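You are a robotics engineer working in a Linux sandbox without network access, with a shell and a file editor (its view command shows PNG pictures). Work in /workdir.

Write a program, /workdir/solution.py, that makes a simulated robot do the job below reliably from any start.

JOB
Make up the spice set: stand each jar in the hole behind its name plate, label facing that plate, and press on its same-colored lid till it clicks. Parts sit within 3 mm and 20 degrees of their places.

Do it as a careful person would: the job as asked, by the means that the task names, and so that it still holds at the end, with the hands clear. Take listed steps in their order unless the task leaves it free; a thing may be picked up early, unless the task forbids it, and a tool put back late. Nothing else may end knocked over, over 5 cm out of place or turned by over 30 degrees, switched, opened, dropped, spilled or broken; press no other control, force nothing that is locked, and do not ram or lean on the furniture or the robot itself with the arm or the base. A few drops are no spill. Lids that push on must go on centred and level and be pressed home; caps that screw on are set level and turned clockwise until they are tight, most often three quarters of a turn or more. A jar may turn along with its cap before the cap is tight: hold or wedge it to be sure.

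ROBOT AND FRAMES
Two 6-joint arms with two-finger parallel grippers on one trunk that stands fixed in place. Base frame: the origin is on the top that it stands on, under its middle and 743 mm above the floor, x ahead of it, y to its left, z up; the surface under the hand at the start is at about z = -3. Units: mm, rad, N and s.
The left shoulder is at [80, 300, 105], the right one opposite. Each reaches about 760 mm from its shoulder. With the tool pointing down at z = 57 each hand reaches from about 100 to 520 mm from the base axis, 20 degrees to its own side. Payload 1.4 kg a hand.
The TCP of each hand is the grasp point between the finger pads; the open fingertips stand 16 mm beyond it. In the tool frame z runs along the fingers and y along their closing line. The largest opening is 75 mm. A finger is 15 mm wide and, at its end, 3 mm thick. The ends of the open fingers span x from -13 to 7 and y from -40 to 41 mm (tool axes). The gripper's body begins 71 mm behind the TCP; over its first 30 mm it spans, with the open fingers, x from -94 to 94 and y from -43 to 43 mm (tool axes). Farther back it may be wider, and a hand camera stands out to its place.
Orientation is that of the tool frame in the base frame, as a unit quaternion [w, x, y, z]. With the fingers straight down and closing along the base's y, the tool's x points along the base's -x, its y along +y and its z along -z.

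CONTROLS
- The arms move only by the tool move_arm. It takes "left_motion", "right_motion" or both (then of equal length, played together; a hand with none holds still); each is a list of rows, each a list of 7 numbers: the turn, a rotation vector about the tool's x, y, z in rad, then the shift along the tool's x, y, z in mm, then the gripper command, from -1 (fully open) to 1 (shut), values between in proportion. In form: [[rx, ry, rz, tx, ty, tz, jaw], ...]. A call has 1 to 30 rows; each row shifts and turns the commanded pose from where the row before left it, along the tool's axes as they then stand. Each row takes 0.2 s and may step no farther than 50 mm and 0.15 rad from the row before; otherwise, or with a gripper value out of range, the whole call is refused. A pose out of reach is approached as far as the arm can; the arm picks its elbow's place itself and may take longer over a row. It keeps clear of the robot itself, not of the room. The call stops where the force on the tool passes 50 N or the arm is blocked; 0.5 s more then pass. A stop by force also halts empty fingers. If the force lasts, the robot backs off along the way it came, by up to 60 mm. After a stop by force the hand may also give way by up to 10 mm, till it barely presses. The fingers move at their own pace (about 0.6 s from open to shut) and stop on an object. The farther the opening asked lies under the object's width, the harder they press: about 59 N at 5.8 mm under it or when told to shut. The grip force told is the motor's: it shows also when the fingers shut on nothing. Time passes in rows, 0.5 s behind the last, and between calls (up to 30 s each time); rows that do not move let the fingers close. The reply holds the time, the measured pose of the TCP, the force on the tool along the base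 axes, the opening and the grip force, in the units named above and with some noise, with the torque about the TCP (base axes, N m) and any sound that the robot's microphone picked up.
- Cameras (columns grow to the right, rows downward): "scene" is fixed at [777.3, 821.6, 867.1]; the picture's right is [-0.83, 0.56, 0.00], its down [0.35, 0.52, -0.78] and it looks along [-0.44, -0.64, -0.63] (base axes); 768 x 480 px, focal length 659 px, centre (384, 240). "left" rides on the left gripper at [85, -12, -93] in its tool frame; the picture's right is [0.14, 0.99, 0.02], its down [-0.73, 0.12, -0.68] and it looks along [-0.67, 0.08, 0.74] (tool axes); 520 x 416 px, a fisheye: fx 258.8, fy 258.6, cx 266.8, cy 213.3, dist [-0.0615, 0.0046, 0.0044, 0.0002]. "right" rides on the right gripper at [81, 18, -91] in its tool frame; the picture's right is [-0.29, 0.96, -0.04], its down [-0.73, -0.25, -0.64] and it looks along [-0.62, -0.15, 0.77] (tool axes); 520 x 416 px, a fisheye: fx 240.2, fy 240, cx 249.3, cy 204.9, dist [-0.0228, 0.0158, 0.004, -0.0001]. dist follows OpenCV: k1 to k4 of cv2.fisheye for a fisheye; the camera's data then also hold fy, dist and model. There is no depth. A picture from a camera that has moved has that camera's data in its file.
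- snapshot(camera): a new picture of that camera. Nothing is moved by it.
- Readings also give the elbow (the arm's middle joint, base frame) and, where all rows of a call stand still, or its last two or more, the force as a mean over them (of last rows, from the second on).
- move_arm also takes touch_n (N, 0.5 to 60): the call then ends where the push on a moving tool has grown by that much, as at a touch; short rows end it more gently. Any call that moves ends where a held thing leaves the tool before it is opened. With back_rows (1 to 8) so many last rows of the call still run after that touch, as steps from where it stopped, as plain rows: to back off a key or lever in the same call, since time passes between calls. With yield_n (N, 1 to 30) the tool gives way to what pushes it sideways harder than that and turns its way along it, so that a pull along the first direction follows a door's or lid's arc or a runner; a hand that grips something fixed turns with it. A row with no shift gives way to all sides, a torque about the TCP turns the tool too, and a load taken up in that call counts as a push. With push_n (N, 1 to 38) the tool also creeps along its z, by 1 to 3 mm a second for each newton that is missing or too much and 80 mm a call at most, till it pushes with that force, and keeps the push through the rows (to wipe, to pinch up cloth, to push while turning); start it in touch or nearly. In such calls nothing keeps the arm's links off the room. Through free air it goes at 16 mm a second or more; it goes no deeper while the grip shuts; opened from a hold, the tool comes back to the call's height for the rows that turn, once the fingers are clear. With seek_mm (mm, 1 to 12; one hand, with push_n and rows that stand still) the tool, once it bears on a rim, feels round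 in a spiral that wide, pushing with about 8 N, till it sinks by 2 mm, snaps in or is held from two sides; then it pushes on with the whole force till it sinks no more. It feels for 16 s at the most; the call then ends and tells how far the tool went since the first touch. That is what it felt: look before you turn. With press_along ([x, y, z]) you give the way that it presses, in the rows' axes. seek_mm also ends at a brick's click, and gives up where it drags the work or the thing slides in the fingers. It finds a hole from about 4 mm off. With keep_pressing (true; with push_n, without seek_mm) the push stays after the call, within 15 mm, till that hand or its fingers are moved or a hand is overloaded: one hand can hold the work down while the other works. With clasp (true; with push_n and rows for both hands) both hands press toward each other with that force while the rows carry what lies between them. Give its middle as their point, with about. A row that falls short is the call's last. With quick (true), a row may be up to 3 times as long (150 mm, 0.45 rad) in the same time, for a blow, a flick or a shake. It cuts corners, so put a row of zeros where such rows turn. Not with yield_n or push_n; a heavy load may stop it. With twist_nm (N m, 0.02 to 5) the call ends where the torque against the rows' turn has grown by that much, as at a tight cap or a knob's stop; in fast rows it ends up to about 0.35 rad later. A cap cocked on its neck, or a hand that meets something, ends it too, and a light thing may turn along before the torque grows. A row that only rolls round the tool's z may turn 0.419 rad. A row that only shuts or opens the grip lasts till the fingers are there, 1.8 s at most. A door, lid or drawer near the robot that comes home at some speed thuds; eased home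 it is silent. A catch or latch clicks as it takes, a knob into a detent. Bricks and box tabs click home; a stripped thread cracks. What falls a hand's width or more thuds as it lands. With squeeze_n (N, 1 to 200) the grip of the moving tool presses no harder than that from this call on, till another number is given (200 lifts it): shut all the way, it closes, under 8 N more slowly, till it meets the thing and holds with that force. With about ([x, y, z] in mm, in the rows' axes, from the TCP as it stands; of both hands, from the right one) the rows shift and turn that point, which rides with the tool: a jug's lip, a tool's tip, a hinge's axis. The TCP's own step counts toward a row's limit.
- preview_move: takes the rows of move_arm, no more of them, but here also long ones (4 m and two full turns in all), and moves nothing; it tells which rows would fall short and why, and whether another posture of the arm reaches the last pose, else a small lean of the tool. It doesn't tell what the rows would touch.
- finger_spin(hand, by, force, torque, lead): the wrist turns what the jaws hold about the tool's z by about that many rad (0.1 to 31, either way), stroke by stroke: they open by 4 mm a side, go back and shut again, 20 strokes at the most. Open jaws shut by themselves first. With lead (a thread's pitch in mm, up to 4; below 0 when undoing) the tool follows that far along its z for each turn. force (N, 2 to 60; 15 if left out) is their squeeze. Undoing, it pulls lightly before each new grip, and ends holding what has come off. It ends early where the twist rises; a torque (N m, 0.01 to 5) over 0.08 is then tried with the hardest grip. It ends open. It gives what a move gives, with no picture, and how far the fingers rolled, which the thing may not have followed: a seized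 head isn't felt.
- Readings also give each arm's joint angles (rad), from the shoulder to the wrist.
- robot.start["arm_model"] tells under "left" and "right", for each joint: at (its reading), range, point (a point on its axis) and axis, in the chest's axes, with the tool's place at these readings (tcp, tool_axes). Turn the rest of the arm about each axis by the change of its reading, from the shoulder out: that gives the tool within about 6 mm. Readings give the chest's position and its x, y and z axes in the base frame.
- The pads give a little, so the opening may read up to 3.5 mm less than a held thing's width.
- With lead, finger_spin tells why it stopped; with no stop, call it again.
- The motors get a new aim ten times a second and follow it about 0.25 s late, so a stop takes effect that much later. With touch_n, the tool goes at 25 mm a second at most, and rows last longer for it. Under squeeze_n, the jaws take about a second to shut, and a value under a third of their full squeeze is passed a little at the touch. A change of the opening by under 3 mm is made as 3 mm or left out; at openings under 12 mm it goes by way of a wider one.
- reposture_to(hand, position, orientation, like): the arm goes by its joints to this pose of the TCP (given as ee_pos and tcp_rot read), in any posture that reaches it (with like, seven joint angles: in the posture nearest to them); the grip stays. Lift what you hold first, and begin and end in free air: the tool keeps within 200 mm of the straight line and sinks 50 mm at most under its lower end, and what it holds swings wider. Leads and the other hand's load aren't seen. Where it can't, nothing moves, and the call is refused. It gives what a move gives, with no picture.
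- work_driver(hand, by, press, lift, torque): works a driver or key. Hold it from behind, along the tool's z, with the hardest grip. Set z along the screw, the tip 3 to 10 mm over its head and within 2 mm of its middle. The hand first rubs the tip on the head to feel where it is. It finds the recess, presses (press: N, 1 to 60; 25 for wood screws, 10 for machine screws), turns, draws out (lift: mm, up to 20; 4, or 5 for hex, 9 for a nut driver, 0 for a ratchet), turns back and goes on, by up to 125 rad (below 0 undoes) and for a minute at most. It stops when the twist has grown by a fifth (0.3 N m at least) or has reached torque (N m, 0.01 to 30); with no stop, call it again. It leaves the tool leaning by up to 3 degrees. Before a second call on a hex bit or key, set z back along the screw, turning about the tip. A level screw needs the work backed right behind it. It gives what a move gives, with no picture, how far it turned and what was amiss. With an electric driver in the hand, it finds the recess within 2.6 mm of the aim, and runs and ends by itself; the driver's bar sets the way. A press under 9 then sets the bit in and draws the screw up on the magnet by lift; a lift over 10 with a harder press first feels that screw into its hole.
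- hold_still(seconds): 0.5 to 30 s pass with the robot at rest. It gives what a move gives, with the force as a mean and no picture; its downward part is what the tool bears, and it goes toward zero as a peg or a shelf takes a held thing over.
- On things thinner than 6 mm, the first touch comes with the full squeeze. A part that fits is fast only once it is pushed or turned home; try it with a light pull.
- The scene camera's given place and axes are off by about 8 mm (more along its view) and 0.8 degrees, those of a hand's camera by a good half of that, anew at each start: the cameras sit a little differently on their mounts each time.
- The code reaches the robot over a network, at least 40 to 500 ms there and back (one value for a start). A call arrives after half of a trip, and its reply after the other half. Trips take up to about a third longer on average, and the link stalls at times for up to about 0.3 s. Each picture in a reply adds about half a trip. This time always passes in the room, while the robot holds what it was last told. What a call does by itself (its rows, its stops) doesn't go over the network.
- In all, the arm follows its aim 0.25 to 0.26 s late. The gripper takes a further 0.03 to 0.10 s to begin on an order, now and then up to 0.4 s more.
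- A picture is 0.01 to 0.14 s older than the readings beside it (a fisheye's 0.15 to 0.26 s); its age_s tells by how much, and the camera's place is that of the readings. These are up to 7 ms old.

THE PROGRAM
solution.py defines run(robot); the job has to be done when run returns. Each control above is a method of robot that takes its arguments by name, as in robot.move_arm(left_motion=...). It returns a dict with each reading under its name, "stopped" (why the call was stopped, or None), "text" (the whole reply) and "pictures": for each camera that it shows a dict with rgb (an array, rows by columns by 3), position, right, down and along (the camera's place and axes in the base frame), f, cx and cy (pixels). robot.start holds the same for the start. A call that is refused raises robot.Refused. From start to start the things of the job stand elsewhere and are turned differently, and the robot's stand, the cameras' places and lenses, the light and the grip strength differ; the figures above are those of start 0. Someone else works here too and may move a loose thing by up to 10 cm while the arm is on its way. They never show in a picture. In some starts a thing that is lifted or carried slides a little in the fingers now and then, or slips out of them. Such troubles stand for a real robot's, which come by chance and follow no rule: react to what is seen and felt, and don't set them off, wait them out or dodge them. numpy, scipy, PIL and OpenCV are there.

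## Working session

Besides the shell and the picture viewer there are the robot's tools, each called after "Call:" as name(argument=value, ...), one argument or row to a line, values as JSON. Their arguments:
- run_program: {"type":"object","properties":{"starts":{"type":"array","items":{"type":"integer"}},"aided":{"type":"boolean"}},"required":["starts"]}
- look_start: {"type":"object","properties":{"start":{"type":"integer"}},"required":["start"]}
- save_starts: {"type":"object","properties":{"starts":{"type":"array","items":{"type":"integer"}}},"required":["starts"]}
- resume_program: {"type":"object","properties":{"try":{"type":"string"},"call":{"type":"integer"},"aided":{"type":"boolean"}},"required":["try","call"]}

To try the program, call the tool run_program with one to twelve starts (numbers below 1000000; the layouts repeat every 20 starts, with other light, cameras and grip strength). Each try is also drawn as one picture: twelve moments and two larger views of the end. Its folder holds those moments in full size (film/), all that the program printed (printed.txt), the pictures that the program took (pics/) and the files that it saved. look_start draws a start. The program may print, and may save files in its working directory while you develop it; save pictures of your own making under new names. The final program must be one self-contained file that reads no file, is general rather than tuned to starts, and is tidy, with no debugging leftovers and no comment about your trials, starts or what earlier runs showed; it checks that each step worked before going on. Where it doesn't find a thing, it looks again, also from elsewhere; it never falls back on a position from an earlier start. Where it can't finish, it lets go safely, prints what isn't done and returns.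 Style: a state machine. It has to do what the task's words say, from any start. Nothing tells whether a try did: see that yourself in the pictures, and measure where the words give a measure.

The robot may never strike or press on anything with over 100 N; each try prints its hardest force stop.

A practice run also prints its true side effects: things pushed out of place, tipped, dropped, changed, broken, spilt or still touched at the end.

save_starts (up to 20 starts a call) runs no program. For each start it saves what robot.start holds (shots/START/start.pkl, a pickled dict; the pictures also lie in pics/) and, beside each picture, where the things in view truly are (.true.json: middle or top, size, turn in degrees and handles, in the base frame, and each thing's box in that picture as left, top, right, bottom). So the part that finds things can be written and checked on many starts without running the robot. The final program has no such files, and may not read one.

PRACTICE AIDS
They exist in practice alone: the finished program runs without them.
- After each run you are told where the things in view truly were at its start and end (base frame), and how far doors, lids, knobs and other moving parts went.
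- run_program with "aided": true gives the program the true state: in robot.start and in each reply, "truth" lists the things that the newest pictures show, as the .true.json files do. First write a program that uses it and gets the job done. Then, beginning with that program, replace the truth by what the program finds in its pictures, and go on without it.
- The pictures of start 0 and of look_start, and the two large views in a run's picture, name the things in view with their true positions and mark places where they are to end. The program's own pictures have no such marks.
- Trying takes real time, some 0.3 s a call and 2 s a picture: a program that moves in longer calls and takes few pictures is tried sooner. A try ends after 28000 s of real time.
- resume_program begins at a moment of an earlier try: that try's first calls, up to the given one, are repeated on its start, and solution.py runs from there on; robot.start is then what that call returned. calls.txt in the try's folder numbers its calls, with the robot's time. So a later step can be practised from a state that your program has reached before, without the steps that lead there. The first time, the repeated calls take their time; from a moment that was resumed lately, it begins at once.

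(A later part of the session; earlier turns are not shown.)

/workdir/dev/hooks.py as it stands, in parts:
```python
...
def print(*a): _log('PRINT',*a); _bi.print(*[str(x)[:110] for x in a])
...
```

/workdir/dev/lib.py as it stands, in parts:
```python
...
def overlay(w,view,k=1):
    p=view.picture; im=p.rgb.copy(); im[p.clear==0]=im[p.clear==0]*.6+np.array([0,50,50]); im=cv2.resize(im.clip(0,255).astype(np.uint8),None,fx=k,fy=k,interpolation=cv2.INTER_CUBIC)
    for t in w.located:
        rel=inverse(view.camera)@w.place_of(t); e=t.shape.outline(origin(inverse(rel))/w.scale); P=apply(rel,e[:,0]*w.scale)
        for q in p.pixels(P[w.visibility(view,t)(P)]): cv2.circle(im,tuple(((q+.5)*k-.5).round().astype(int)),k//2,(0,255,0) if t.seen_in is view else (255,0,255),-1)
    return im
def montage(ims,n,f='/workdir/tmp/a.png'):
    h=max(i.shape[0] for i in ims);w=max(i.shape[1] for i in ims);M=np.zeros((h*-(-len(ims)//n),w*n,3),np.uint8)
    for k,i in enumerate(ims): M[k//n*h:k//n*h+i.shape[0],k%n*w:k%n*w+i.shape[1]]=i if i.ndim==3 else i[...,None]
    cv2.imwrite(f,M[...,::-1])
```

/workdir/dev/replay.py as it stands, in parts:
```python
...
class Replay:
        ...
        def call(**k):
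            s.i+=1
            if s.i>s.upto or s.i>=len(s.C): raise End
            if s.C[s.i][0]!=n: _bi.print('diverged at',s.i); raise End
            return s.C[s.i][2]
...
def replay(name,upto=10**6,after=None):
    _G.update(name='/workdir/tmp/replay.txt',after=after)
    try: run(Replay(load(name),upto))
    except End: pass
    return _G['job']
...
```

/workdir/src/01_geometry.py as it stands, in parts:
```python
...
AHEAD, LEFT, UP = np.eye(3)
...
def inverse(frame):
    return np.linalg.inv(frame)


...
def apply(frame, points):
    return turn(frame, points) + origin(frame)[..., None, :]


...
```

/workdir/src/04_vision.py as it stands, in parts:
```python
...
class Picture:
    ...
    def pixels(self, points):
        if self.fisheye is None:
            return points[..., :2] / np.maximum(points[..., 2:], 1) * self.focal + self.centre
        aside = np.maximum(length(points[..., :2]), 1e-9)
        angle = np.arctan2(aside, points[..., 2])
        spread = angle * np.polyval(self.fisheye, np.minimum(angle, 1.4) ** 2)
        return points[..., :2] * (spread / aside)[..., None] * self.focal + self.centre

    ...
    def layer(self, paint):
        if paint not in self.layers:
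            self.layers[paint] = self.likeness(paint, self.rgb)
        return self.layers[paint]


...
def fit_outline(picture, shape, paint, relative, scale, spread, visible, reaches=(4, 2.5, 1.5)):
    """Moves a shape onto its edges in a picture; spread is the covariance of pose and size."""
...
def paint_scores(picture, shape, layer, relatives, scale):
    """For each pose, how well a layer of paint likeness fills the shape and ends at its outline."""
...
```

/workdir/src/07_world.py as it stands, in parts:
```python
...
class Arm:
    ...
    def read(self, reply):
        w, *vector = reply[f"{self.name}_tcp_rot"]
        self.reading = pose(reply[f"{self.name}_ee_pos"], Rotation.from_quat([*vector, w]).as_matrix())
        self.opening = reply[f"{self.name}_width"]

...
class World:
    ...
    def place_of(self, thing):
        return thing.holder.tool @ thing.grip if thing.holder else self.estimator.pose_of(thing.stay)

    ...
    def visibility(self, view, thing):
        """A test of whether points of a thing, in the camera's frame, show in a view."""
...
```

```bash
cd /workdir && cat src/08*.py src/09*.py
```

```text
# --------------------------------------------------------------------------------------------
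# Planning: grips, places to set things down, viewpoints and routes
# --------------------------------------------------------------------------------------------

TILTS = np.array([-10, 0, 10, 17, 24, 30, 35, 40]) * DEG
YAWS = np.arange(0, 360, 10) * DEG
TURNS = pose(axes=about(UP, YAWS))
TURNED = (np.arange(len(YAWS))[:, None] + np.arange(len(YAWS))) % len(YAWS)
HOVER = 38.0
FINGER_ROOM = 18.0
MOVE_COST = 5.0
ROUTE_PACE = np.array([14, 14, 10, 9, 9, 9])
# The robot's own feet and mast, as columns: x, y, radius, height.
COLUMNS = ((60, 300, 60, 170), (60, -300, 60, 170), (0, 0, 60, 900))


def grasps(shape, scale):
    """Tool poses in a part's frame that pinch it across its axis, by tilt and yaw."""
    tilts, yaws = np.meshgrid(TILTS, YAWS, indexing="ij")
    heights = shape.grip_height * scale + 6 * np.cos(tilts) + 7 * abs(np.sin(tilts))
    return pose(heights[..., None] * UP, tool_axes(yaws, tilts)) @ pose(-PINCH)


def station(arm, x, y, z, azimuth, tilt):
    """A tool pose on the arm's own side; the angles are in degrees."""
    return pose(np.stack([x, y * arm.side, z], -1), tool_axes(azimuth * arm.side * DEG, tilt * DEG))


def carry_costs(taking, leaving):
    """The costs of one carry by arm, tilt, change of yaw and yaw of the grasp."""
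    return taking[:, :, None] + leaving[:, :, TURNED] + MOVE_COST


@dataclass
class Move:
    """One carry: an arm takes a thing with a grasp and sets it down at a place."""
    thing: Thing
    arm: Arm
    grasp: np.ndarray
    place: np.ndarray
    final: bool
    cost: float


class Planner:
    def __init__(self, world):
        self.world = world
        self.arms = list(world.arms.values())
        self.shunned = []

    def other(self, arm):
        return self.arms[arm is self.arms[0]]

    def opening_for(self, thing):
        return min(thing.shape.grip_width * self.world.scale + FINGER_ROOM, FULL_OPENING)

    def parking(self, arm):
        return station(arm, 260, 320, 160, 5, 12)

    def pose_costs(self, arm, tools, opening, ignored=None, rise=HOVER):
        """How awkward these tool poses are; infinite where out of reach or touching something."""
        world = self.world
        room = np.minimum(*(joint_room(arm.side, arm.reading_for(shifted(tools, up * UP))) for up in (0, rise)))
        costs, within = np.full(room.shape, np.inf), room > 0.06
        centres, radii = arm.balls(tools[within], opening)
        centres, radii = centres[:, :-UPPER_ARM_BALLS], radii[:-UPPER_ARM_BALLS]
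        gaps = np.minimum(world.distance(centres, ignored), centres[..., 2])
        for x, y, radius, height in COLUMNS:
            gaps = np.minimum(gaps, rod_distance(centres - [x, y, 0], radius, 0, height))
        other = self.other(arm)
        idle_centres, idle_radii = other.balls(self.parking(other), FULL_OPENING)
        for centre, radius in zip(idle_centres[idle_radii > 15], idle_radii[idle_radii > 15]):
            gaps = np.minimum(gaps, length(centres - centre) - radius - 20)
        gap = (gaps - radii).min(-1)
        stranger_gap = (world.terrain.distance(centres) - radii).min(-1)
        costs[within] = (np.where(gap > 2.5, 5 * ramp(gap, 15, 2.5) ** 2, np.inf)
                         + 3 * ramp(room[within], 0.25, 0.06) ** 2 + 14 * ramp(stranger_gap, 35, -15) ** 2)
        return costs

    def grasp_costs(self, thing, place):
        """The costs of holding a thing at a place, by arm, tilt and yaw of the grasp."""
        tools = place @ grasps(thing.shape, self.world.scale)
        slant = ((TILTS[:, None] - 8 * DEG) / (26 * DEG)) ** 2
        return np.array([self.pose_costs(arm, tools, self.opening_for(thing), thing) + slant for arm in self.arms])

    def free_spots(self, thing, near, count=10):
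        """Bare places on the table, well apart, where a thing can be set down for a new grip."""
        spots = grid(np.arange(170, 500, 15), np.arange(-330, 331, 15), [0]).reshape(-1, 3)
        gaps = np.minimum(self.world.distance(spots + 8 * UP, thing), self.world.terrain.distance(spots))
        merits = np.where(gaps > RADIUS + 18, np.minimum(gaps, 70) - 0.1 * length(spots - near * [1, 1, 0]), -np.inf)
        chosen = []
        while len(chosen) < count and np.isfinite(merits.max()):
            chosen.append(spots[merits.argmax()])
            merits[length(spots - chosen[-1]) < 75] = -np.inf
        return [pose(spot) for spot in chosen]

    def best_move(self, thing, places, ends, final=None):
        """The first carry of the cheapest way to an end; ends holds a cost for each place and yaw."""
        taking = self.grasp_costs(thing, self.world.place_of(thing))
        tables = [self.grasp_costs(thing, place) for place in places]
        hops = np.array([[carry_costs(first, second).min((0, 1, 3)) for second in tables] for first in tables])
        hops[[place is final for place in places]] = np.inf
        for _ in range(2):
            ends = np.minimum(ends, (hops[:, :, None] + np.array(ends)[None][:, :, TURNED]).min((1, 3)))
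        totals = np.array([carry_costs(taking, table) + end[:, None] for table, end in zip(tables, ends)])
        spot, arm, tilt, turned, yaw = np.unravel_index(totals.argmin(), totals.shape)
        return Move(thing, self.arms[arm], grasps(thing.shape, self.world.scale)[tilt, yaw],
                    places[spot] @ TURNS[turned], places[spot] is final, totals.min())

    def move_to(self, thing, goal):
        """A carry that brings a thing to its goal, or else nearer to it by way of the table."""
        end = np.where((YAWS == 0) | (thing.shape is Lid), 0, np.inf)
        direct = self.best_move(thing, [goal], [end], goal)
        if direct.cost < 2 * MOVE_COST:
            return direct
        spots = self.free_spots(thing, (origin(goal) + origin(self.world.place_of(thing))) / 2)
        return self.best_move(thing, [goal, *spots], [end] + [end + np.inf] * len(spots), goal)

    def move_into_sight(self, jar, facing):
        """A carry after which this side of a jar faces the nearer arm."""
        spots = self.free_spots(jar, origin(self.world.place_of(jar)), 6)
        toward = [azimuth_of(arm_root(1 if spot[1, 3] > 0 else -1) - origin(spot)) for spot in spots]
        return self.best_move(jar, spots, [8 * wrapped(YAWS + facing - azimuth) ** 2 for azimuth in toward])

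    def easiest_place(self, arm, places):
        """Of these places for what the arm holds, the best with its present grip, if any will do."""
        costs = self.pose_costs(arm, places @ inverse(arm.held.grip), self.opening_for(arm.held), arm.held)
        return places[costs.argmin()] if np.isfinite(costs.min(initial=np.inf)) else None

    def viewpoint(self, points, normals, subject):
        """An arm and a tool pose, unlike earlier ones, from which its camera sees these points well."""
        values = grid(np.arange(200, 520, 60), np.arange(-80, 400, 70), self.safe_height() + np.array([20, 80]),
                      np.arange(-180, 180, 20), [0, 15, 30]).reshape(-1, 5)
        options = []
        for arm in self.arms:
            tools = station(arm, *values.T)
            tools = tools[joint_room(arm.side, tools) > 0.1]
            sights = origin(tools @ arm.mount)[:, None] - points
            merits = (arm.open_picture.shows(apply(inverse(tools @ arm.mount), points))
                      * np.sqrt(np.maximum(dot(unit(sights), normals) - 0.2, 0) * 250 / length(sights)))
            for shunned in self.shunned:
                change = difference(shunned, tools)
                merits *= ramp(length(change[:, :3]) + 150 * length(change[:, 3:]), 0, 120)[:, None]
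            best = np.argsort(-merits.mean(1))[:150]
            paths = points[:, None] + unit(sights[best])[:, :, None] * np.arange(10, 130, 12)[:, None]
            merits = (merits[best] * (self.world.distance(paths, subject).min(-1) > 0)).mean(1)
            merits /= 1 + 0.15 * self.pose_costs(arm, tools[best], FULL_OPENING, rise=0) ** 2
            options.append((merits.max(), arm, tools[best[merits.argmax()]]))
        merit, arm, tool = max(options, key=lambda option: option[0])
        self.shunned.append(tool)
        return (arm, tool) if merit > 0.05 else None

    def safe_height(self):
        """The height above which a hand and its load pass over the whole set."""
        world = self.world
        tops = [world.place_of(thing)[2, 3] + thing.shape.height * world.scale for thing in world.things if thing.stay]
        return max([JAR_HEIGHT * world.scale, *tops]) + 16

    def raised(self, arm, tool):
        """This pose at a safe height, leaning outward as far as the arm needs to get there."""
        for _ in range(2):
            centres, radii = arm.balls(tool, arm.opening)
            lowest = (centres[:, 2] - radii)[:-UPPER_ARM_BALLS].min()
            if arm.held:
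                lowest = min(lowest, apply(tool @ arm.held.grip, arm.held.shape.skin * self.world.scale)[:, 2].min())
            tool = shifted(tool, max(self.safe_height() - lowest, 0) * UP)
            across = level(azimuth_of(origin(tool) - arm_root(arm.side)) - np.pi / 2)
            leaning = pose(origin(tool), about(across, np.arange(0, 40) * DEG) @ tool[:3, :3])
            joints = joints_for(arm.side, arm.reading_for(leaning))
            room = np.minimum(joints - JOINT_LOW, JOINT_HIGH - joints)[:, :5].min(1)
            tool = leaning[np.minimum(room, 0.07).argmax()]
        return tool

    def route(self, arm, goal):
        """Tool poses that lead up, across and down to the goal, rolling where there is room."""
        start, end = (np.clip(joints_for(arm.side, arm.reading_for(self.raised(arm, tool))),
                              JOINT_LOW + 0.03, JOINT_HIGH - 0.03) for tool in (arm.tool, goal))
        hub = joints_for(arm.side, station(arm, 310, 170, 150, -25, 10))[:5]
        options = []
        for corners in ([start, end], [start, np.r_[hub, start[5]], np.r_[hub, end[5]], end]):
            joints = np.concatenate([np.linspace(first, second, 2 + int(abs((second - first) * ROUTE_PACE).max()))
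                                     for first, second in zip(corners, corners[1:])])
            tools = np.array([self.raised(arm, tool) for tool in arm.tool_at(forward(arm.side, joints)[0])])
            centres, radii = arm.balls(tools, arm.opening)
            gap = (self.world.terrain.distance(centres) - radii)[:, :-UPPER_ARM_BALLS].min()
            options.append((min(gap, 25) - 3 * len(corners), tools))
        return [*max(options, key=lambda option: option[0])[1], goal]


# --------------------------------------------------------------------------------------------
# Working the arms and cameras
# --------------------------------------------------------------------------------------------

MOST_ROWS = 30
ROW_SHIFT, ROW_TURN, GENTLE_SHIFT = 32.0, 0.14, 5.0


class Interrupted(Exception):
    """A move did not run its course."""


class Controls:
    def __init__(self, robot, world):
        self.robot, self.world = robot, world
        self.clicked = False

    def look(self, camera):
        return self.world.observe(camera, self.robot.snapshot(camera=camera)["pictures"][camera])

    def command(self, arm, aims, pace=ROW_SHIFT, pressing=False):
        """Leads the commanded pose through these poses, which are given as the arm reads them."""
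        poses = [arm.command]
        for aim in aims:
            change = difference(poses[-1], aim)
            count = int(np.ceil(max(length(change[:3]) / pace, length(change[3:]) / ROW_TURN)))
            poses += list(poses[-1] @ step(np.linspace(0, change, count + 1)))[1:]
        poses = np.array(poses + [poses[-1]] * 2)
        for first in range(0, len(poses) - 1, MOST_ROWS):
            part = poses[first:first + MOST_ROWS + 1]
            rows = [[*row[3:], *row[:3], arm.jaw] for row in difference(part[:-1], part[1:]).tolist()]
            reply = self.robot.move_arm(**{f"{arm.name}_motion": rows})
            for each in self.world.arms.values():
                each.read(reply)
            self.clicked |= bool(re.search(r"heard:.*(snap|click)", reply["text"]))
            lag = difference(arm.reading, part[-1])
            if reply["stopped"] or not pressing and (length(lag[:3]) > 25 or length(lag[3:]) > 0.1):
                arm.command = arm.reading
                raise Interrupted(reply["stopped"] or "the arm fell short")
            arm.command = part[-1]

    def follow(self, arm, tools, pace=ROW_SHIFT):
        """Moves the tool through these world poses, in free air."""
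        arm.command = arm.command @ step(0.5 * difference(arm.command, arm.reading))
        self.command(arm, arm.reading_for(np.array(tools)), pace)

    def advance(self, arm, tool, pace=GENTLE_SHIFT, gain=1.0):
        """Moves the command by what separates the tool from this world pose."""
        self.command(arm, [arm.command @ step(gain * difference(arm.reading, arm.reading_for(tool)))], pace)

    def align(self, arm, tool, point=PINCH):
        """Works off the joints' friction till this point of the tool is where it should be."""
        for _ in range(5):
            miss = (apply(arm.tool, point) - apply(tool, point))[0]
            if length(miss[:2]) < 0.9 and abs(miss[2]) < 1.5 and length(difference(arm.tool, tool)[3:]) < 1.2 * DEG:
                return
            self.advance(arm, tool, 2 * GENTLE_SHIFT, 0.85)

    def set_opening(self, arm, opening):
        jaw = float(1 - 2 * opening / FULL_OPENING)
        if abs(jaw - arm.jaw) > 0.02:
            arm.jaw = jaw
            self.command(arm, [])

    def stir(self, arm, radius):
        """Leads the command once round a level circle."""
        circle = [shifted(arm.command, radius * out) for out in level(np.arange(9) * np.pi / 4)]
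        self.command(arm, [*circle, arm.command], 2.5)

    def press(self, arm, forces):
        """Presses straight down, harder and harder till a click is heard, then takes the push off."""
        rest, joints = arm.command, joints_for(arm.side, arm.command)
        heights = forward(arm.side, joints + np.vstack([np.zeros(6), 1e-4 * np.eye(6)]))[0][:, 2, 3]
        give = (heights[0] - heights[1:]) / 1e-4 / JOINT_STIFFNESS
        aims = [rest]
        for force in forces:
            if self.clicked:
                break
            aims.append(forward(arm.side, np.clip(joints + force * give, JOINT_LOW, JOINT_HIGH))[0])
            self.command(arm, aims[-1:], GENTLE_SHIFT, pressing=True)
        self.command(arm, aims[::-1], 3 * GENTLE_SHIFT, pressing=True)
```

```bash
cd /workdir && cat src/10*.py; cat dev/hooks.py dev/lib.py dev/replay.py dev/sub.py build.sh
```

```text
# --------------------------------------------------------------------------------------------
# The job, as a state machine
# --------------------------------------------------------------------------------------------

# Tool poses for the first look round: x, y toward the arm's own side, z, azimuth and tilt.
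SURVEY = ((290, 300, 155, 25, 8), (290, 270, 205, -20, 18), (270, 270, 145, -80, 6),
          (350, 130, 135, -135, 0), (370, 90, 180, -35, 16), (330, 110, 135, 55, 0))
PRESS_FORCES = (6, 12, 18, 24, 30, 36, 42)
MOST_CARRIES, MOST_SEARCHES, MOST_READINGS, MOST_TRIES, MOST_MISHAPS = 9, 8, 3, 4, 25


class State(Enum):
    SURVEY = auto()
    CHOOSE = auto()
    SEARCH = auto()
    READ = auto()
    APPROACH = auto()
    GRIP = auto()
    CARRY = auto()
    ALIGN = auto()
    LOWER = auto()
    PRESS = auto()
    RELEASE = auto()
    RECOVER = auto()
    INSPECT = auto()
    FINISH = auto()
    DONE = auto()


class Job:
    """Each state is a method of the same name that returns the next state."""

    def __init__(self, robot):
        self.robot = robot
        self.world = World(robot.start)
        self.planner = Planner(self.world)
        self.controls = Controls(robot, self.world)
        self.arm = self.subject = self.move = None
        self.carries, self.searches, self.readings = Counter(), Counter(), Counter()
        self.tries = self.mishaps = 0
        self.inspected = False
        self.stops = [(arm, values) for arm in self.planner.arms for values in SURVEY]
        self.survey_views = []

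    def run(self):
        state = State.SURVEY
        while state is not State.DONE:
            try:
                state = getattr(self, state.name.lower())()
            except (Interrupted, self.robot.Refused) as trouble:
                print(f"{state.name.lower()}: {trouble}")
                self.mishaps += 1
                state = State.RECOVER if self.mishaps < MOST_MISHAPS + 5 else State.DONE
        print("\n".join(self.shortcomings()) or "The spice set is made up.")

    # What is to be, and what is

    def jar_of(self, lid):
        return self.world.jars[COLOURS.index(lid.paint)]

    def goal_of(self, thing):
        world = self.world
        if thing.shape is Lid:
            return world.place_of(self.jar_of(thing)) @ pose(LID_SEAT * world.scale * UP)
        return world.place_of(world.rack) @ pose(HOLES[thing.hole] * world.scale, about(UP, -np.pi / 2 - thing.facing))

    def is_read(self, jar):
        return jar.hole is not None and jar.facing is not None

    def is_seated(self, jar):
        if not (jar.stay and self.world.rack.stay and self.is_read(jar)):
            return False
        miss = difference(self.goal_of(jar), self.world.place_of(jar))
        return length(miss[:3]) < 3.5 and length(miss[3:5]) < 5 * DEG and abs(miss[5]) < 13 * DEG

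    def shortcomings(self):
        for jar in self.world.jars:
            if not self.is_seated(jar):
                yield f"Not done: the {jar} does not stand in its hole with its label toward the plate."
        for lid in self.world.lids:
            yield f"Not done: the {lid} has not clicked onto its jar."

    def read_labels(self):
        """Gives each jar the hole whose plate bears its name, once no other match comes close."""
        jars = self.world.jars
        readings = [read_label(jar.prints[0], self.world.rack.prints) for jar in jars]
        fits = np.array([reading.fits if jar.hole is None else 2 * np.eye(len(HOLES))[jar.hole]
                         for jar, reading in zip(jars, readings)])
        best = linear_sum_assignment(fits, maximize=True)
        for row, hole in zip(*best):
            barred = fits.copy()
            barred[row, hole] = -10
            if fits[best].sum() - barred[linear_sum_assignment(barred, maximize=True)].sum() > 0.16:
                jars[row].hole = hole
            if readings[row].certainty > (0.65 if jars[row].facing is None else 0.8):
                jars[row].facing = readings[row].facing

    # Shared moves

    def use(self, arm):
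        """Makes this the working arm, after parking the one that worked before."""
        if self.arm and self.arm is not arm:
            self.travel(self.planner.parking(self.arm))
        self.arm = arm

    def travel(self, tool):
        self.controls.follow(self.arm, self.planner.route(self.arm, tool))

    def look_at(self, points, normals, subject):
        viewpoint = self.planner.viewpoint(points, normals, subject)
        if viewpoint:
            self.use(viewpoint[0])
            self.travel(viewpoint[1])
            self.controls.set_opening(self.arm, FULL_OPENING)
            self.controls.look(self.arm.name)

    def look_at_label(self, jar, facing):
        place, normals = self.world.place_of(jar), level(facing + np.linspace(-0.7, 0.7, 5))
        points = (RADIUS * normals + (BAND_LOW + BAND_HIGH) / 2 * UP) * self.world.scale
        self.look_at(apply(place, points), turn(place, normals), jar)

    def sees(self, thing):
        """Whether the working hand's camera shows the thing, at the first or a second look."""
        return any(self.controls.look(self.arm.name) is thing.seen_in for _ in range(2))

    def destination(self):
        """Where the held thing is to be set down, going by the latest estimates."""
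        move = self.move
        if not move.final:
            return move.place
        goal = self.goal_of(move.thing)
        return pose(origin(goal), upright(move.place if move.thing.shape is Lid else goal)[:3, :3])

    def tool_over_destination(self, height):
        return shifted(self.destination(), height * UP) @ inverse(self.arm.held.grip)

    def depth_of_seat(self):
        if not self.move.final:
            return 0.0
        return (PLUG_HEIGHT if self.move.thing.shape is Lid else RACK_HEIGHT - HOLE_FLOOR) * self.world.scale

    def divert_to_table(self):
        """Sends the held thing to a bare spot, from where it can be taken anew."""
        thing = self.arm.held
        spots = np.array(self.planner.free_spots(thing, origin(self.arm.tool), 5))
        place = self.planner.easiest_place(self.arm, (spots[:, None] @ TURNS).reshape(-1, 4, 4))
        self.move.place, self.move.final = place, False
        return State.CARRY

    # The states

    def survey(self):
        world, views = self.world, self.survey_views
        if not views:
            pictures = self.robot.start["pictures"]
            for name, arm in world.arms.items():
                arm.calibrate_camera(world.prepare(name, pictures[name]).picture)
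            views += [world.observe(name, pictures[name]) for name in ("scene", *SIDES)]
        while self.stops:
            arm, values = self.stops.pop(0)
            self.use(arm)
            self.travel(self.planner.raised(arm, station(arm, *values)))
            views.append(self.controls.look(arm.name))
            arm.calibrate_camera(views[-1].picture)
            if values is SURVEY[-1]:
                views.append(self.controls.look("scene"))
        for view in views:
            view.linearise(world.estimator.values)
            world.terrain.carve(view)
        world.terrain.finish(world.distance)
        return State.CHOOSE

    def choose(self):
        world = self.world
        for thing in world.things:
            if not thing.stay and self.searches[thing] < MOST_SEARCHES:
                self.subject = thing
                return State.SEARCH
        if not world.rack.stay or self.mishaps >= MOST_MISHAPS:
            return State.FINISH
        self.read_labels()
        jars, lids = ([thing for thing in things if thing.stay and self.carries[thing] < MOST_CARRIES]
                      for things in (world.jars, world.lids))
        unread = [jar for jar in jars if not self.is_read(jar)]
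        if unread:
            self.subject = min(unread, key=lambda jar: (self.carries[jar], self.readings[jar], jar.facing is not None))
            return State.READ
        if self.plan([jar for jar in jars if not self.is_seated(jar)], SIDES["left"]):
            return State.APPROACH
        if self.plan([lid for lid in lids if self.is_seated(self.jar_of(lid))], SIDES["right"]):
            return State.APPROACH
        return State.FINISH if self.inspected else State.INSPECT

    def plan(self, things, side):
        """Picks the next carry; far goals come first, while nothing stands in the way to them."""
        moves = []
        for thing in sorted(things, key=lambda thing: -length(origin(self.goal_of(thing)) - arm_root(side))):
            moves.append(self.planner.move_to(thing, self.goal_of(thing)))
            if moves[-1].cost < 4 * MOVE_COST:
                break
        self.move = min(moves, key=lambda move: move.cost, default=None)
        return bool(self.move and np.isfinite(self.move.cost))

    def search(self):
        thing, terrain = self.subject, self.world.terrain
        self.searches[thing] += 1
        if thing.last_place is not None and self.searches[thing] < 4:
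            points = origin(thing.last_place) * [1, 1, 0] + grid(*[np.arange(-100, 101, 50)] * 2, [40]).reshape(-1, 3)
        else:
            points = grid(np.arange(100, 620, 50), np.arange(-480, 481, 50), [40]).reshape(-1, 3)
            points = points[length(points - points[self.searches[thing] * 83 % len(points)]) < 250]
        self.look_at(points, UP, thing)
        if not thing.stay:
            self.controls.look("scene")
        return State.CHOOSE

    def read(self):
        """Looks at a label from where it shows best; if that fails, turns the jar toward an arm."""
        jar, rack = self.subject, self.world.rack
        self.readings[jar] += 1
        blurred = [np.median(plate.sharpness) < 0.55 for plate in rack.prints]
        if any(blurred) and self.readings[rack] < MOST_READINGS:
            self.readings[rack] += 1
            self.look_at(apply(self.world.place_of(rack), PLATES[blurred] * self.world.scale), UP, rack)
        facing = read_label(jar.prints[0], rack.prints).facing
        if self.readings[jar] % MOST_READINGS:
            self.look_at_label(jar, facing)
            return State.CHOOSE
        self.move = self.planner.move_into_sight(jar, facing)
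        if np.isfinite(self.move.cost):
            return State.APPROACH
        self.carries[jar] += 3
        return State.CHOOSE

    def approach(self):
        thing, world = self.move.thing, self.world
        self.carries[thing] += 1
        self.use(self.move.arm)
        expected = world.place_of(thing)
        clearing = (thing.shape.height - thing.shape.grip_height) * world.scale + 12
        self.travel(shifted(expected @ self.move.grasp, clearing * UP))
        self.controls.set_opening(self.arm, self.planner.opening_for(thing))
        if not self.sees(thing):
            world.lose(thing)
        if not thing.stay or length(origin(world.place_of(thing)) - origin(expected)) > 10:
            return State.CHOOSE
        self.controls.align(self.arm, shifted(world.place_of(thing) @ self.move.grasp, (clearing - 6) * UP))
        return State.GRIP

    def grip(self):
        thing, arm, world = self.move.thing, self.arm, self.world
        tool = world.place_of(thing) @ self.move.grasp
        self.controls.advance(arm, tool, 2 * GENTLE_SHIFT)
        self.controls.align(arm, tool)
        self.controls.set_opening(arm, 0)
        if not -4.5 < arm.opening - thing.shape.grip_width * world.scale < 2.5:
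            raise Interrupted(f"the fingers did not close on the {thing}")
        world.take(thing, arm)
        self.tries, self.inspected = 0, False
        self.controls.advance(arm, shifted(arm.tool, 30 * UP), 2 * GENTLE_SHIFT)
        return State.CARRY

    def carry(self):
        self.travel(self.tool_over_destination(self.depth_of_seat() + 18))
        return State.ALIGN

    def align(self):
        arm, thing = self.arm, self.arm.held
        self.tries += 1
        for _ in range(3):
            self.sees(thing)
            tool = self.tool_over_destination(self.depth_of_seat() + 6)
            miss = origin(self.destination()) - origin(self.world.place_of(thing))
            slant = lean_of(self.world.place_of(thing))
            self.controls.align(arm, tool, origin(thing.grip))
            if length(miss[:2]) < 8 and slant < 5 * DEG:
                break
        return State.LOWER

    def lower(self):
        arm, depth = self.arm, self.depth_of_seat()

        def height():
            return self.world.place_of(arm.held)[2, 3] - self.destination()[2, 3]

        self.controls.clicked = False
        for aim in (depth - 9, -3) if depth > 10 else (-3,):
            self.controls.advance(arm, self.tool_over_destination(aim))
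            if depth and height() > depth - 2.5:
                self.controls.stir(arm, 5)
            if depth and height() > depth - 2.5 and not self.controls.clicked:
                self.controls.follow(arm, [self.tool_over_destination(depth + 15)], GENTLE_SHIFT)
                return State.ALIGN if self.tries < MOST_TRIES else self.divert_to_table()
        return State.PRESS if self.move.final and arm.held.shape is Lid else State.RELEASE

    def press(self):
        self.controls.press(self.arm, PRESS_FORCES)
        if self.controls.clicked:
            return State.RELEASE
        self.controls.follow(self.arm, [self.tool_over_destination(self.depth_of_seat() + 15)], GENTLE_SHIFT)
        return State.ALIGN if self.tries < MOST_TRIES else self.divert_to_table()

    def release(self):
        arm, thing, world = self.arm, self.arm.held, self.world
        place = upright(world.place_of(thing))
        if not self.move.final:
            world.settle(thing, place, resting(3))
        elif thing.shape is Lid:
            world.lose(thing)
            world.lids.remove(thing)
            self.jar_of(thing).shape = ClosedJar
        else:
            world.settle(thing, pose(origin(self.destination()), place[:3, :3]), IN_HOLE_SIGMA)
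        self.controls.set_opening(arm, self.planner.opening_for(thing))
        self.controls.follow(arm, [shifted(arm.tool, HOVER * UP)], 2 * GENTLE_SHIFT)
        self.sees(self.jar_of(thing) if self.move.final else thing)
        return State.CHOOSE

    def recover(self):
        """After an interrupted move: finds out whether the load is still there, and backs off."""
        arm, thing = self.arm, self.arm.held
        self.controls.command(arm, [])
        if thing and arm.opening < 0.5 * thing.shape.grip_width:
            print(f"The {thing} slipped out of the fingers.")
            self.world.lose(thing)
        if not arm.held:
            self.controls.set_opening(arm, min(arm.opening + FINGER_ROOM, FULL_OPENING))
        self.controls.follow(arm, [self.planner.raised(arm, arm.tool)], 2 * GENTLE_SHIFT)
        if self.stops:
            return State.SURVEY
        return self.divert_to_table() if arm.held else State.CHOOSE

    def inspect(self):
        world = self.world
        self.inspected = True
        self.look_at(apply(world.place_of(world.rack), (HOLES + JAR_HEIGHT * UP) * world.scale), UP, None)
        return State.CHOOSE

    def finish(self):
        self.use(None)
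        return State.DONE


def run(robot):
    Job(robot).run()


# ======== practice-only hooks ========
import pickle as _pickle, time as _time, traceback as _tb, builtins as _bi, os as _os
_SP=dict(green='basil',red='chili',yellow='curry',blue='sage',black='clove',pink='mace')
def _tn(t): return 'wooden spice rack' if t.shape is Rack else _SP[t.paint]+' jar' if t.shape.noun=='jar' else t.paint+' jar lid'
_G=dict(out=None,rec=None,views=[])
def _log(*a): _bi.print(*a,file=_G['out'],flush=True)
def print(*a): _log('PRINT',*a); _bi.print(*[str(x)[:110] for x in a])
def _f(v,n=1): return '['+' '.join('%.*f'%(n,x) for x in np.ravel(v))+']'
class _Rec:
    def __init__(s,r): s.r=r; s.Refused=r.Refused; s.start=r.start; s.calls=[]; s.truth={}; s.now={}; s.t=0; s.note('start',{},r.start)
    def note(s,n,k,rep):
        c=dict(rep); c['pictures']={a:{**p,'rgb':cv2.imencode('.png',np.asarray(p['rgb']),[cv2.IMWRITE_PNG_COMPRESSION,1])[1]} for a,p in rep.get('pictures',{}).items()}; s.calls.append((n,k,c))
        s.t=rep.get('time',s.t)
        if rep.get('pictures'): s.now={t['name']:t for t in rep.get('truth') or []}; s.truth.update(s.now)
    def __getattr__(s,n):
        def call(**k):
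            rep=getattr(s.r,n)(**k); s.note(n,k,rep)
            if n=='move_arm':
                h='left' if 'left_motion' in k else 'right'
                _log('    #%d'%(len(s.calls)-1),h[0],len(k[h+'_motion']),'rows t%.0f'%s.t,_f(rep[h+'_ee_pos']),'F',_f(rep[h+'_ft_force'],0),'w',rep[h+'_width'],rep['stopped'] or '',*[l for l in rep['text'].split('\n') if l.startswith('heard')])
            return rep
        return call
def _state(name):
    f=getattr(Job,name)
    def g(self):
        t=_time.process_time(); _log('STATE',name,'#%d t%.0f'%(len(_G['rec'].calls)-1,_G['rec'].t),self.subject if name in('search','read') else ''); r=f(self); m=self.move
        if r is State.APPROACH: _log('  PLAN',m.thing,m.arm.name,'from',_f(origin(self.world.place_of(m.thing)),0),'tilt %.0f'%(180-lean_of(m.grasp)/DEG),'az %.0f'%(azimuth_of(-(self.world.place_of(m.thing)@m.grasp)[:3,0])/DEG),'to',_f(origin(m.place),0),'az %.0f'%(azimuth_of(-(m.place@m.grasp)[:3,0])/DEG),'final' if m.final else 'STAGE','cost %.1f'%m.cost,'cpu %.1f'%(_time.process_time()-t))
        if name in('align','lower','press') and self.arm.held: _log('  MISS',name,self.arm.held,_f(origin(self.world.place_of(self.arm.held))-origin(self.destination())),'lean %.1f'%(lean_of(self.world.place_of(self.arm.held))/DEG))
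        return r
    setattr(Job,name,g)
for _s in State:
    if _s is not State.DONE: _state(_s.name.lower())
_observe=World.observe
def _obs(w,cam,data):
    R=_G['rec']; old={t:(t.stay,t.grip) for t in w.things}; v=_observe(w,cam,data); o=[]
    for t in w.things:
        tr=R.now.get(_tn(t)); e=None
        if tr and (t.stay or t.holder):
            e=apply(w.place_of(t),(JAR_HEIGHT if t.shape is ClosedJar else t.shape.height)/2*w.scale*UP)[0]+R.truth['wooden spice rack']['foot_top_z'][0]*UP-tr['centre']
        es='' if e is None else 'err'+_f(e)+' lean %.0f/%d'%(lean_of(w.place_of(t))/DEG,tr['tilt'])
        if t.holder:
            d=difference(pose(PINCH),t.grip@inverse(old[t][1])@pose(PINCH)); o.append(f'HELD {t} '+('seen' if t.seen_in is v else 'UNSEEN')+' d'+_f(d[:3])+_f(d[3:]/DEG)+' '+es)
        elif t.stay is not old[t][0]: o.append(f'{"LOST" if not t.stay else "MOVED" if old[t][0] else "FOUND"} {t} '+(_f(origin(w.place_of(t)),0) if t.stay else '')+(es if len(R.calls)>1 else ''))
        elif t.stay and t.seen_in is not v and w.in_plain_view(v,t): o.append(f'MISSED {t} {es}')
        elif e is not None and length(e)>4 and len(R.calls)>30: o.append(f'OFF {t} {es}')
    _log('  LOOK #%d'%(len(R.calls)-1),cam,'n=%d'%len(v.sightings),'; '.join(o))
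    if _G.get('after'): _G['after'](w,v,len(R.calls)-1)
    return v
World.observe=_obs
def run(robot):
    _G['out']=open(_G.get('name','out.txt'),'w'); R=_G['rec']=_Rec(robot); job=_G['job']=Job(R)
    try: job.run()
    except Exception: _log(_tb.format_exc()); raise
    finally:
        _log('END scale %.3f holes'%job.world.scale,[j.hole and int(j.hole) for j in job.world.jars],'cpu %.0f'%_time.process_time())
        if 'name' not in _G: _pickle.dump(R.calls,open('rec.pkl','wb'))
import glob,sys,pickle,time,os
os.environ.setdefault('OMP_NUM_THREADS','1');os.environ.setdefault('OPENBLAS_NUM_THREADS','1')
for _f in sorted(glob.glob('/workdir/src/*.py')): exec(compile(open(_f).read(),_f,'exec'))
sys.path.insert(0,'/workdir/tmp')
from truth import truth
np.set_printoptions(precision=2,suppress=True,linewidth=200)
SPICE=dict(green='basil',red='chili',yellow='curry',blue='sage',black='clove',pink='mace')
def tname(t): return 'wooden spice rack' if t.shape is Rack else SPICE[t.paint]+' jar' if t.shape is Jar else t.paint+' jar lid'
def overlay(w,view,k=1):
    p=view.picture; im=p.rgb.copy(); im[p.clear==0]=im[p.clear==0]*.6+np.array([0,50,50]); im=cv2.resize(im.clip(0,255).astype(np.uint8),None,fx=k,fy=k,interpolation=cv2.INTER_CUBIC)
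    for t in w.located:
        rel=inverse(view.camera)@w.place_of(t); e=t.shape.outline(origin(inverse(rel))/w.scale); P=apply(rel,e[:,0]*w.scale)
        for q in p.pixels(P[w.visibility(view,t)(P)]): cv2.circle(im,tuple(((q+.5)*k-.5).round().astype(int)),k//2,(0,255,0) if t.seen_in is view else (255,0,255),-1)
    return im
def montage(ims,n,f='/workdir/tmp/a.png'):
    h=max(i.shape[0] for i in ims);w=max(i.shape[1] for i in ims);M=np.zeros((h*-(-len(ims)//n),w*n,3),np.uint8)
    for k,i in enumerate(ims): M[k//n*h:k//n*h+i.shape[0],k%n*w:k%n*w+i.shape[1]]=i if i.ndim==3 else i[...,None]
    cv2.imwrite(f,M[...,::-1])
# replays a recorded run: replay(run, upto, after=callback(w,view,callno))
exec(open('/workdir/dev/lib.py').read())
exec(open('/workdir/dev/hooks.py').read())
class End(BaseException): pass
def load(run):
    C=pickle.load(open(f'/workdir/runs/{run}/rec.pkl','rb'))
    for n,k,r in C:
        for p in r['pictures'].values(): p['rgb']=cv2.imdecode(p['rgb'],1)
    return C
class Replay:
    class Refused(Exception): pass
    def __init__(s,C,upto): s.C,s.i,s.upto,s.start=C,0,upto,C[0][2]
    def __getattr__(s,n):
        def call(**k):
            s.i+=1
            if s.i>s.upto or s.i>=len(s.C): raise End
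            if s.C[s.i][0]!=n: _bi.print('diverged at',s.i); raise End
            return s.C[s.i][2]
        return call
def replay(name,upto=10**6,after=None):
    _G.update(name='/workdir/tmp/replay.txt',after=after)
    try: run(Replay(load(name),upto))
    except End: pass
    return _G['job']
if __name__=='__main__' and len(sys.argv)>2:
    want=list(map(int,sys.argv[2:]));ims=[]
    replay(sys.argv[1],max(want),lambda w,v,i: ims.append(overlay(w,v,2 if len(want)<5 else 1)) if i in want else 0)
    montage(ims,2 if len(want)<5 else 3)
def sub(f,a,b):
    f='/workdir/src/'+f if not f.startswith('/') else f
    import glob; f=glob.glob(f+'*')[0]
    s=open(f).read(); assert s.count(a)==1,(f,a,s.count(a)); open(f,'w').write(s.replace(a,b))
def cut(f,a,b,new):
    import glob; f=glob.glob('/workdir/src/'+f+'*')[0]
    s=open(f).read(); assert s.count(a)==1,(f,a,s.count(a)); i=s.index(a); j=s.index(b,i+len(a)) if b else len(s); open(f,'w').write(s[:i]+new+s[j:])
#!/bin/sh
# ./build.sh -> final file; ./build.sh dev -> with practice hooks
cd /workdir; cat src/*.py > solution.py
[ "$1" = dev ] && cat dev/hooks.py >> solution.py
[ -n "$2" ] && cat $2 >> solution.py
python3 -c "import runpy; runpy.run_path('solution.py')" && wc -l solution.py
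```

View /workdir/runs/011_start0/film.png

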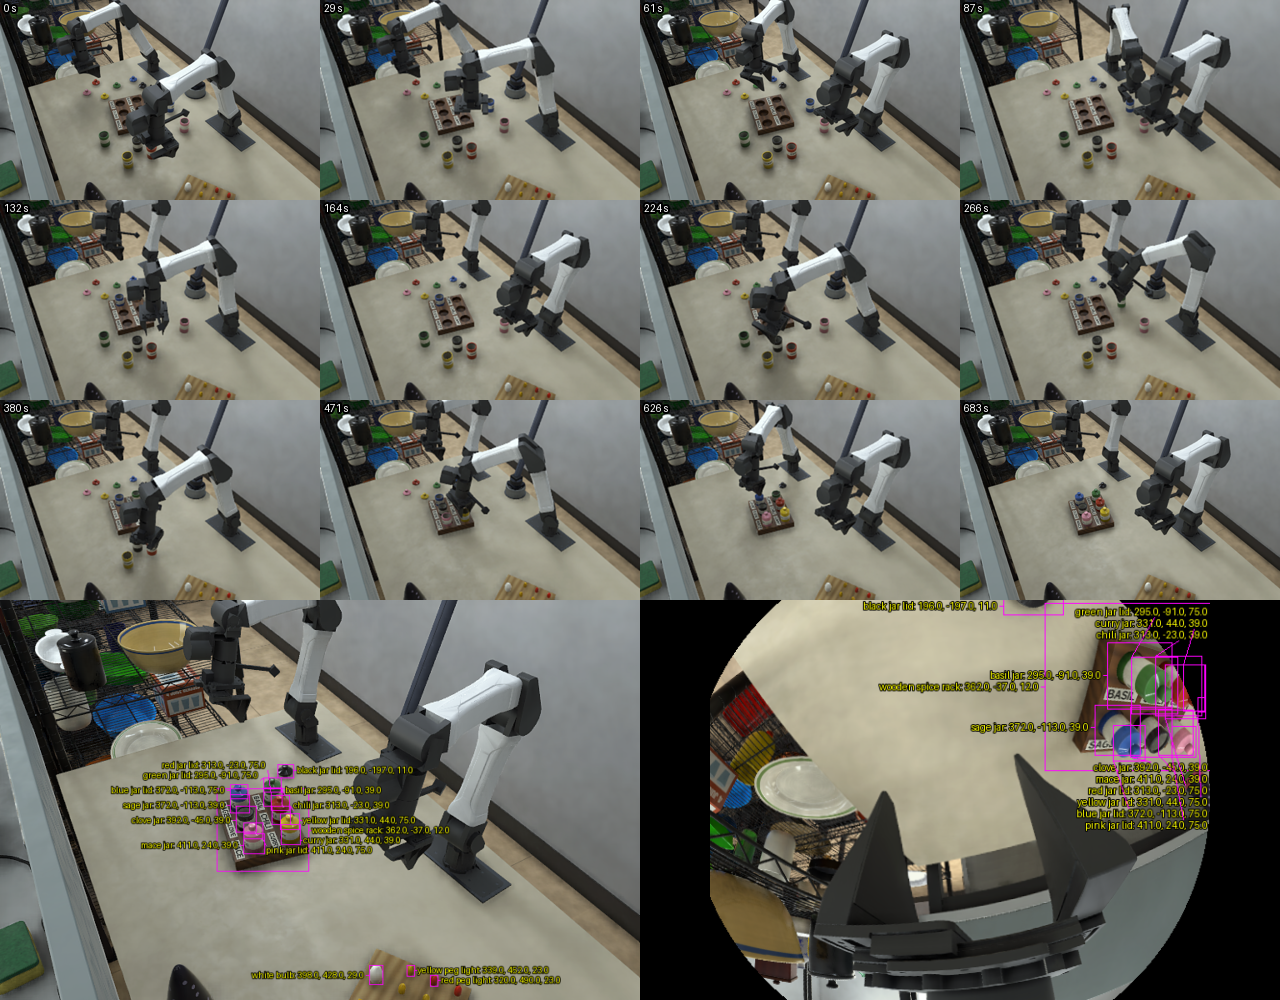

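```bash
cd /workdir && cat > dev/why.py <<'EOF'
# python3 dev/why.py RUN "black jar" call...   -> fit numbers and crops
__name__='x'
exec(open('/workdir/dev/replay.py').read())
name=sys.argv[2]; want=list(map(int,sys.argv[3:])); ims=[]
def after(w,v,i):
    if i not in want: return
    t=[t for t in w.things if str(t)==name][0]
    place=w.place_of(t) if t.stay or t.holder else t.last_place
    spread=w.estimator.spread(v,place,t.stay)+np.diag(np.r_[1,1,.3,.004,.004,.006,0]**2)
    s=fit_outline(v.picture,t.shape,t.paint,inverse(v.camera)@place,w.scale,spread,w.visibility(v,t))
    if s: _bi.print(i,'matched %.2f shown %.2f painted %.2f'%(s.matched,s.shown,paint_scores(v.picture,t.shape,v.picture.layer(t.paint),s.relative,s.scale)),'bright %.0f'%v.picture.brightness)
    c=v.picture.pixels(apply(inverse(v.camera)@place,t.shape.height/2*UP))[0]
    o=overlay(w,v,2); L=cv2.resize((v.picture.layer(t.paint)*255).clip(0,255).astype(np.uint8),None,fx=2,fy=2)
    for im in (o,L): ims.append(cv2.getRectSubPix(im,(340,340),tuple(map(float,c*2))))
replay(sys.argv[1],max(want),after); montage(ims,4)
EOF
time python3 dev/why.py 011_start0 "black jar" 8 59 68 86 171 210
```

```text
8 matched 0.64 shown 1.00 painted 0.17 bright 139
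59 matched 0.84 shown 0.91 painted 0.22 bright 156
68 matched 0.75 shown 1.00 painted 0.21 bright 152
86 matched 0.77 shown 1.00 painted 0.13 bright 152
171 matched 0.76 shown 0.95 painted 0.18 bright 164
210 matched 0.73 shown 0.81 painted 0.01 bright 152
real	0m50.468s
user	0m49.355s
sys	0m0.946s
```

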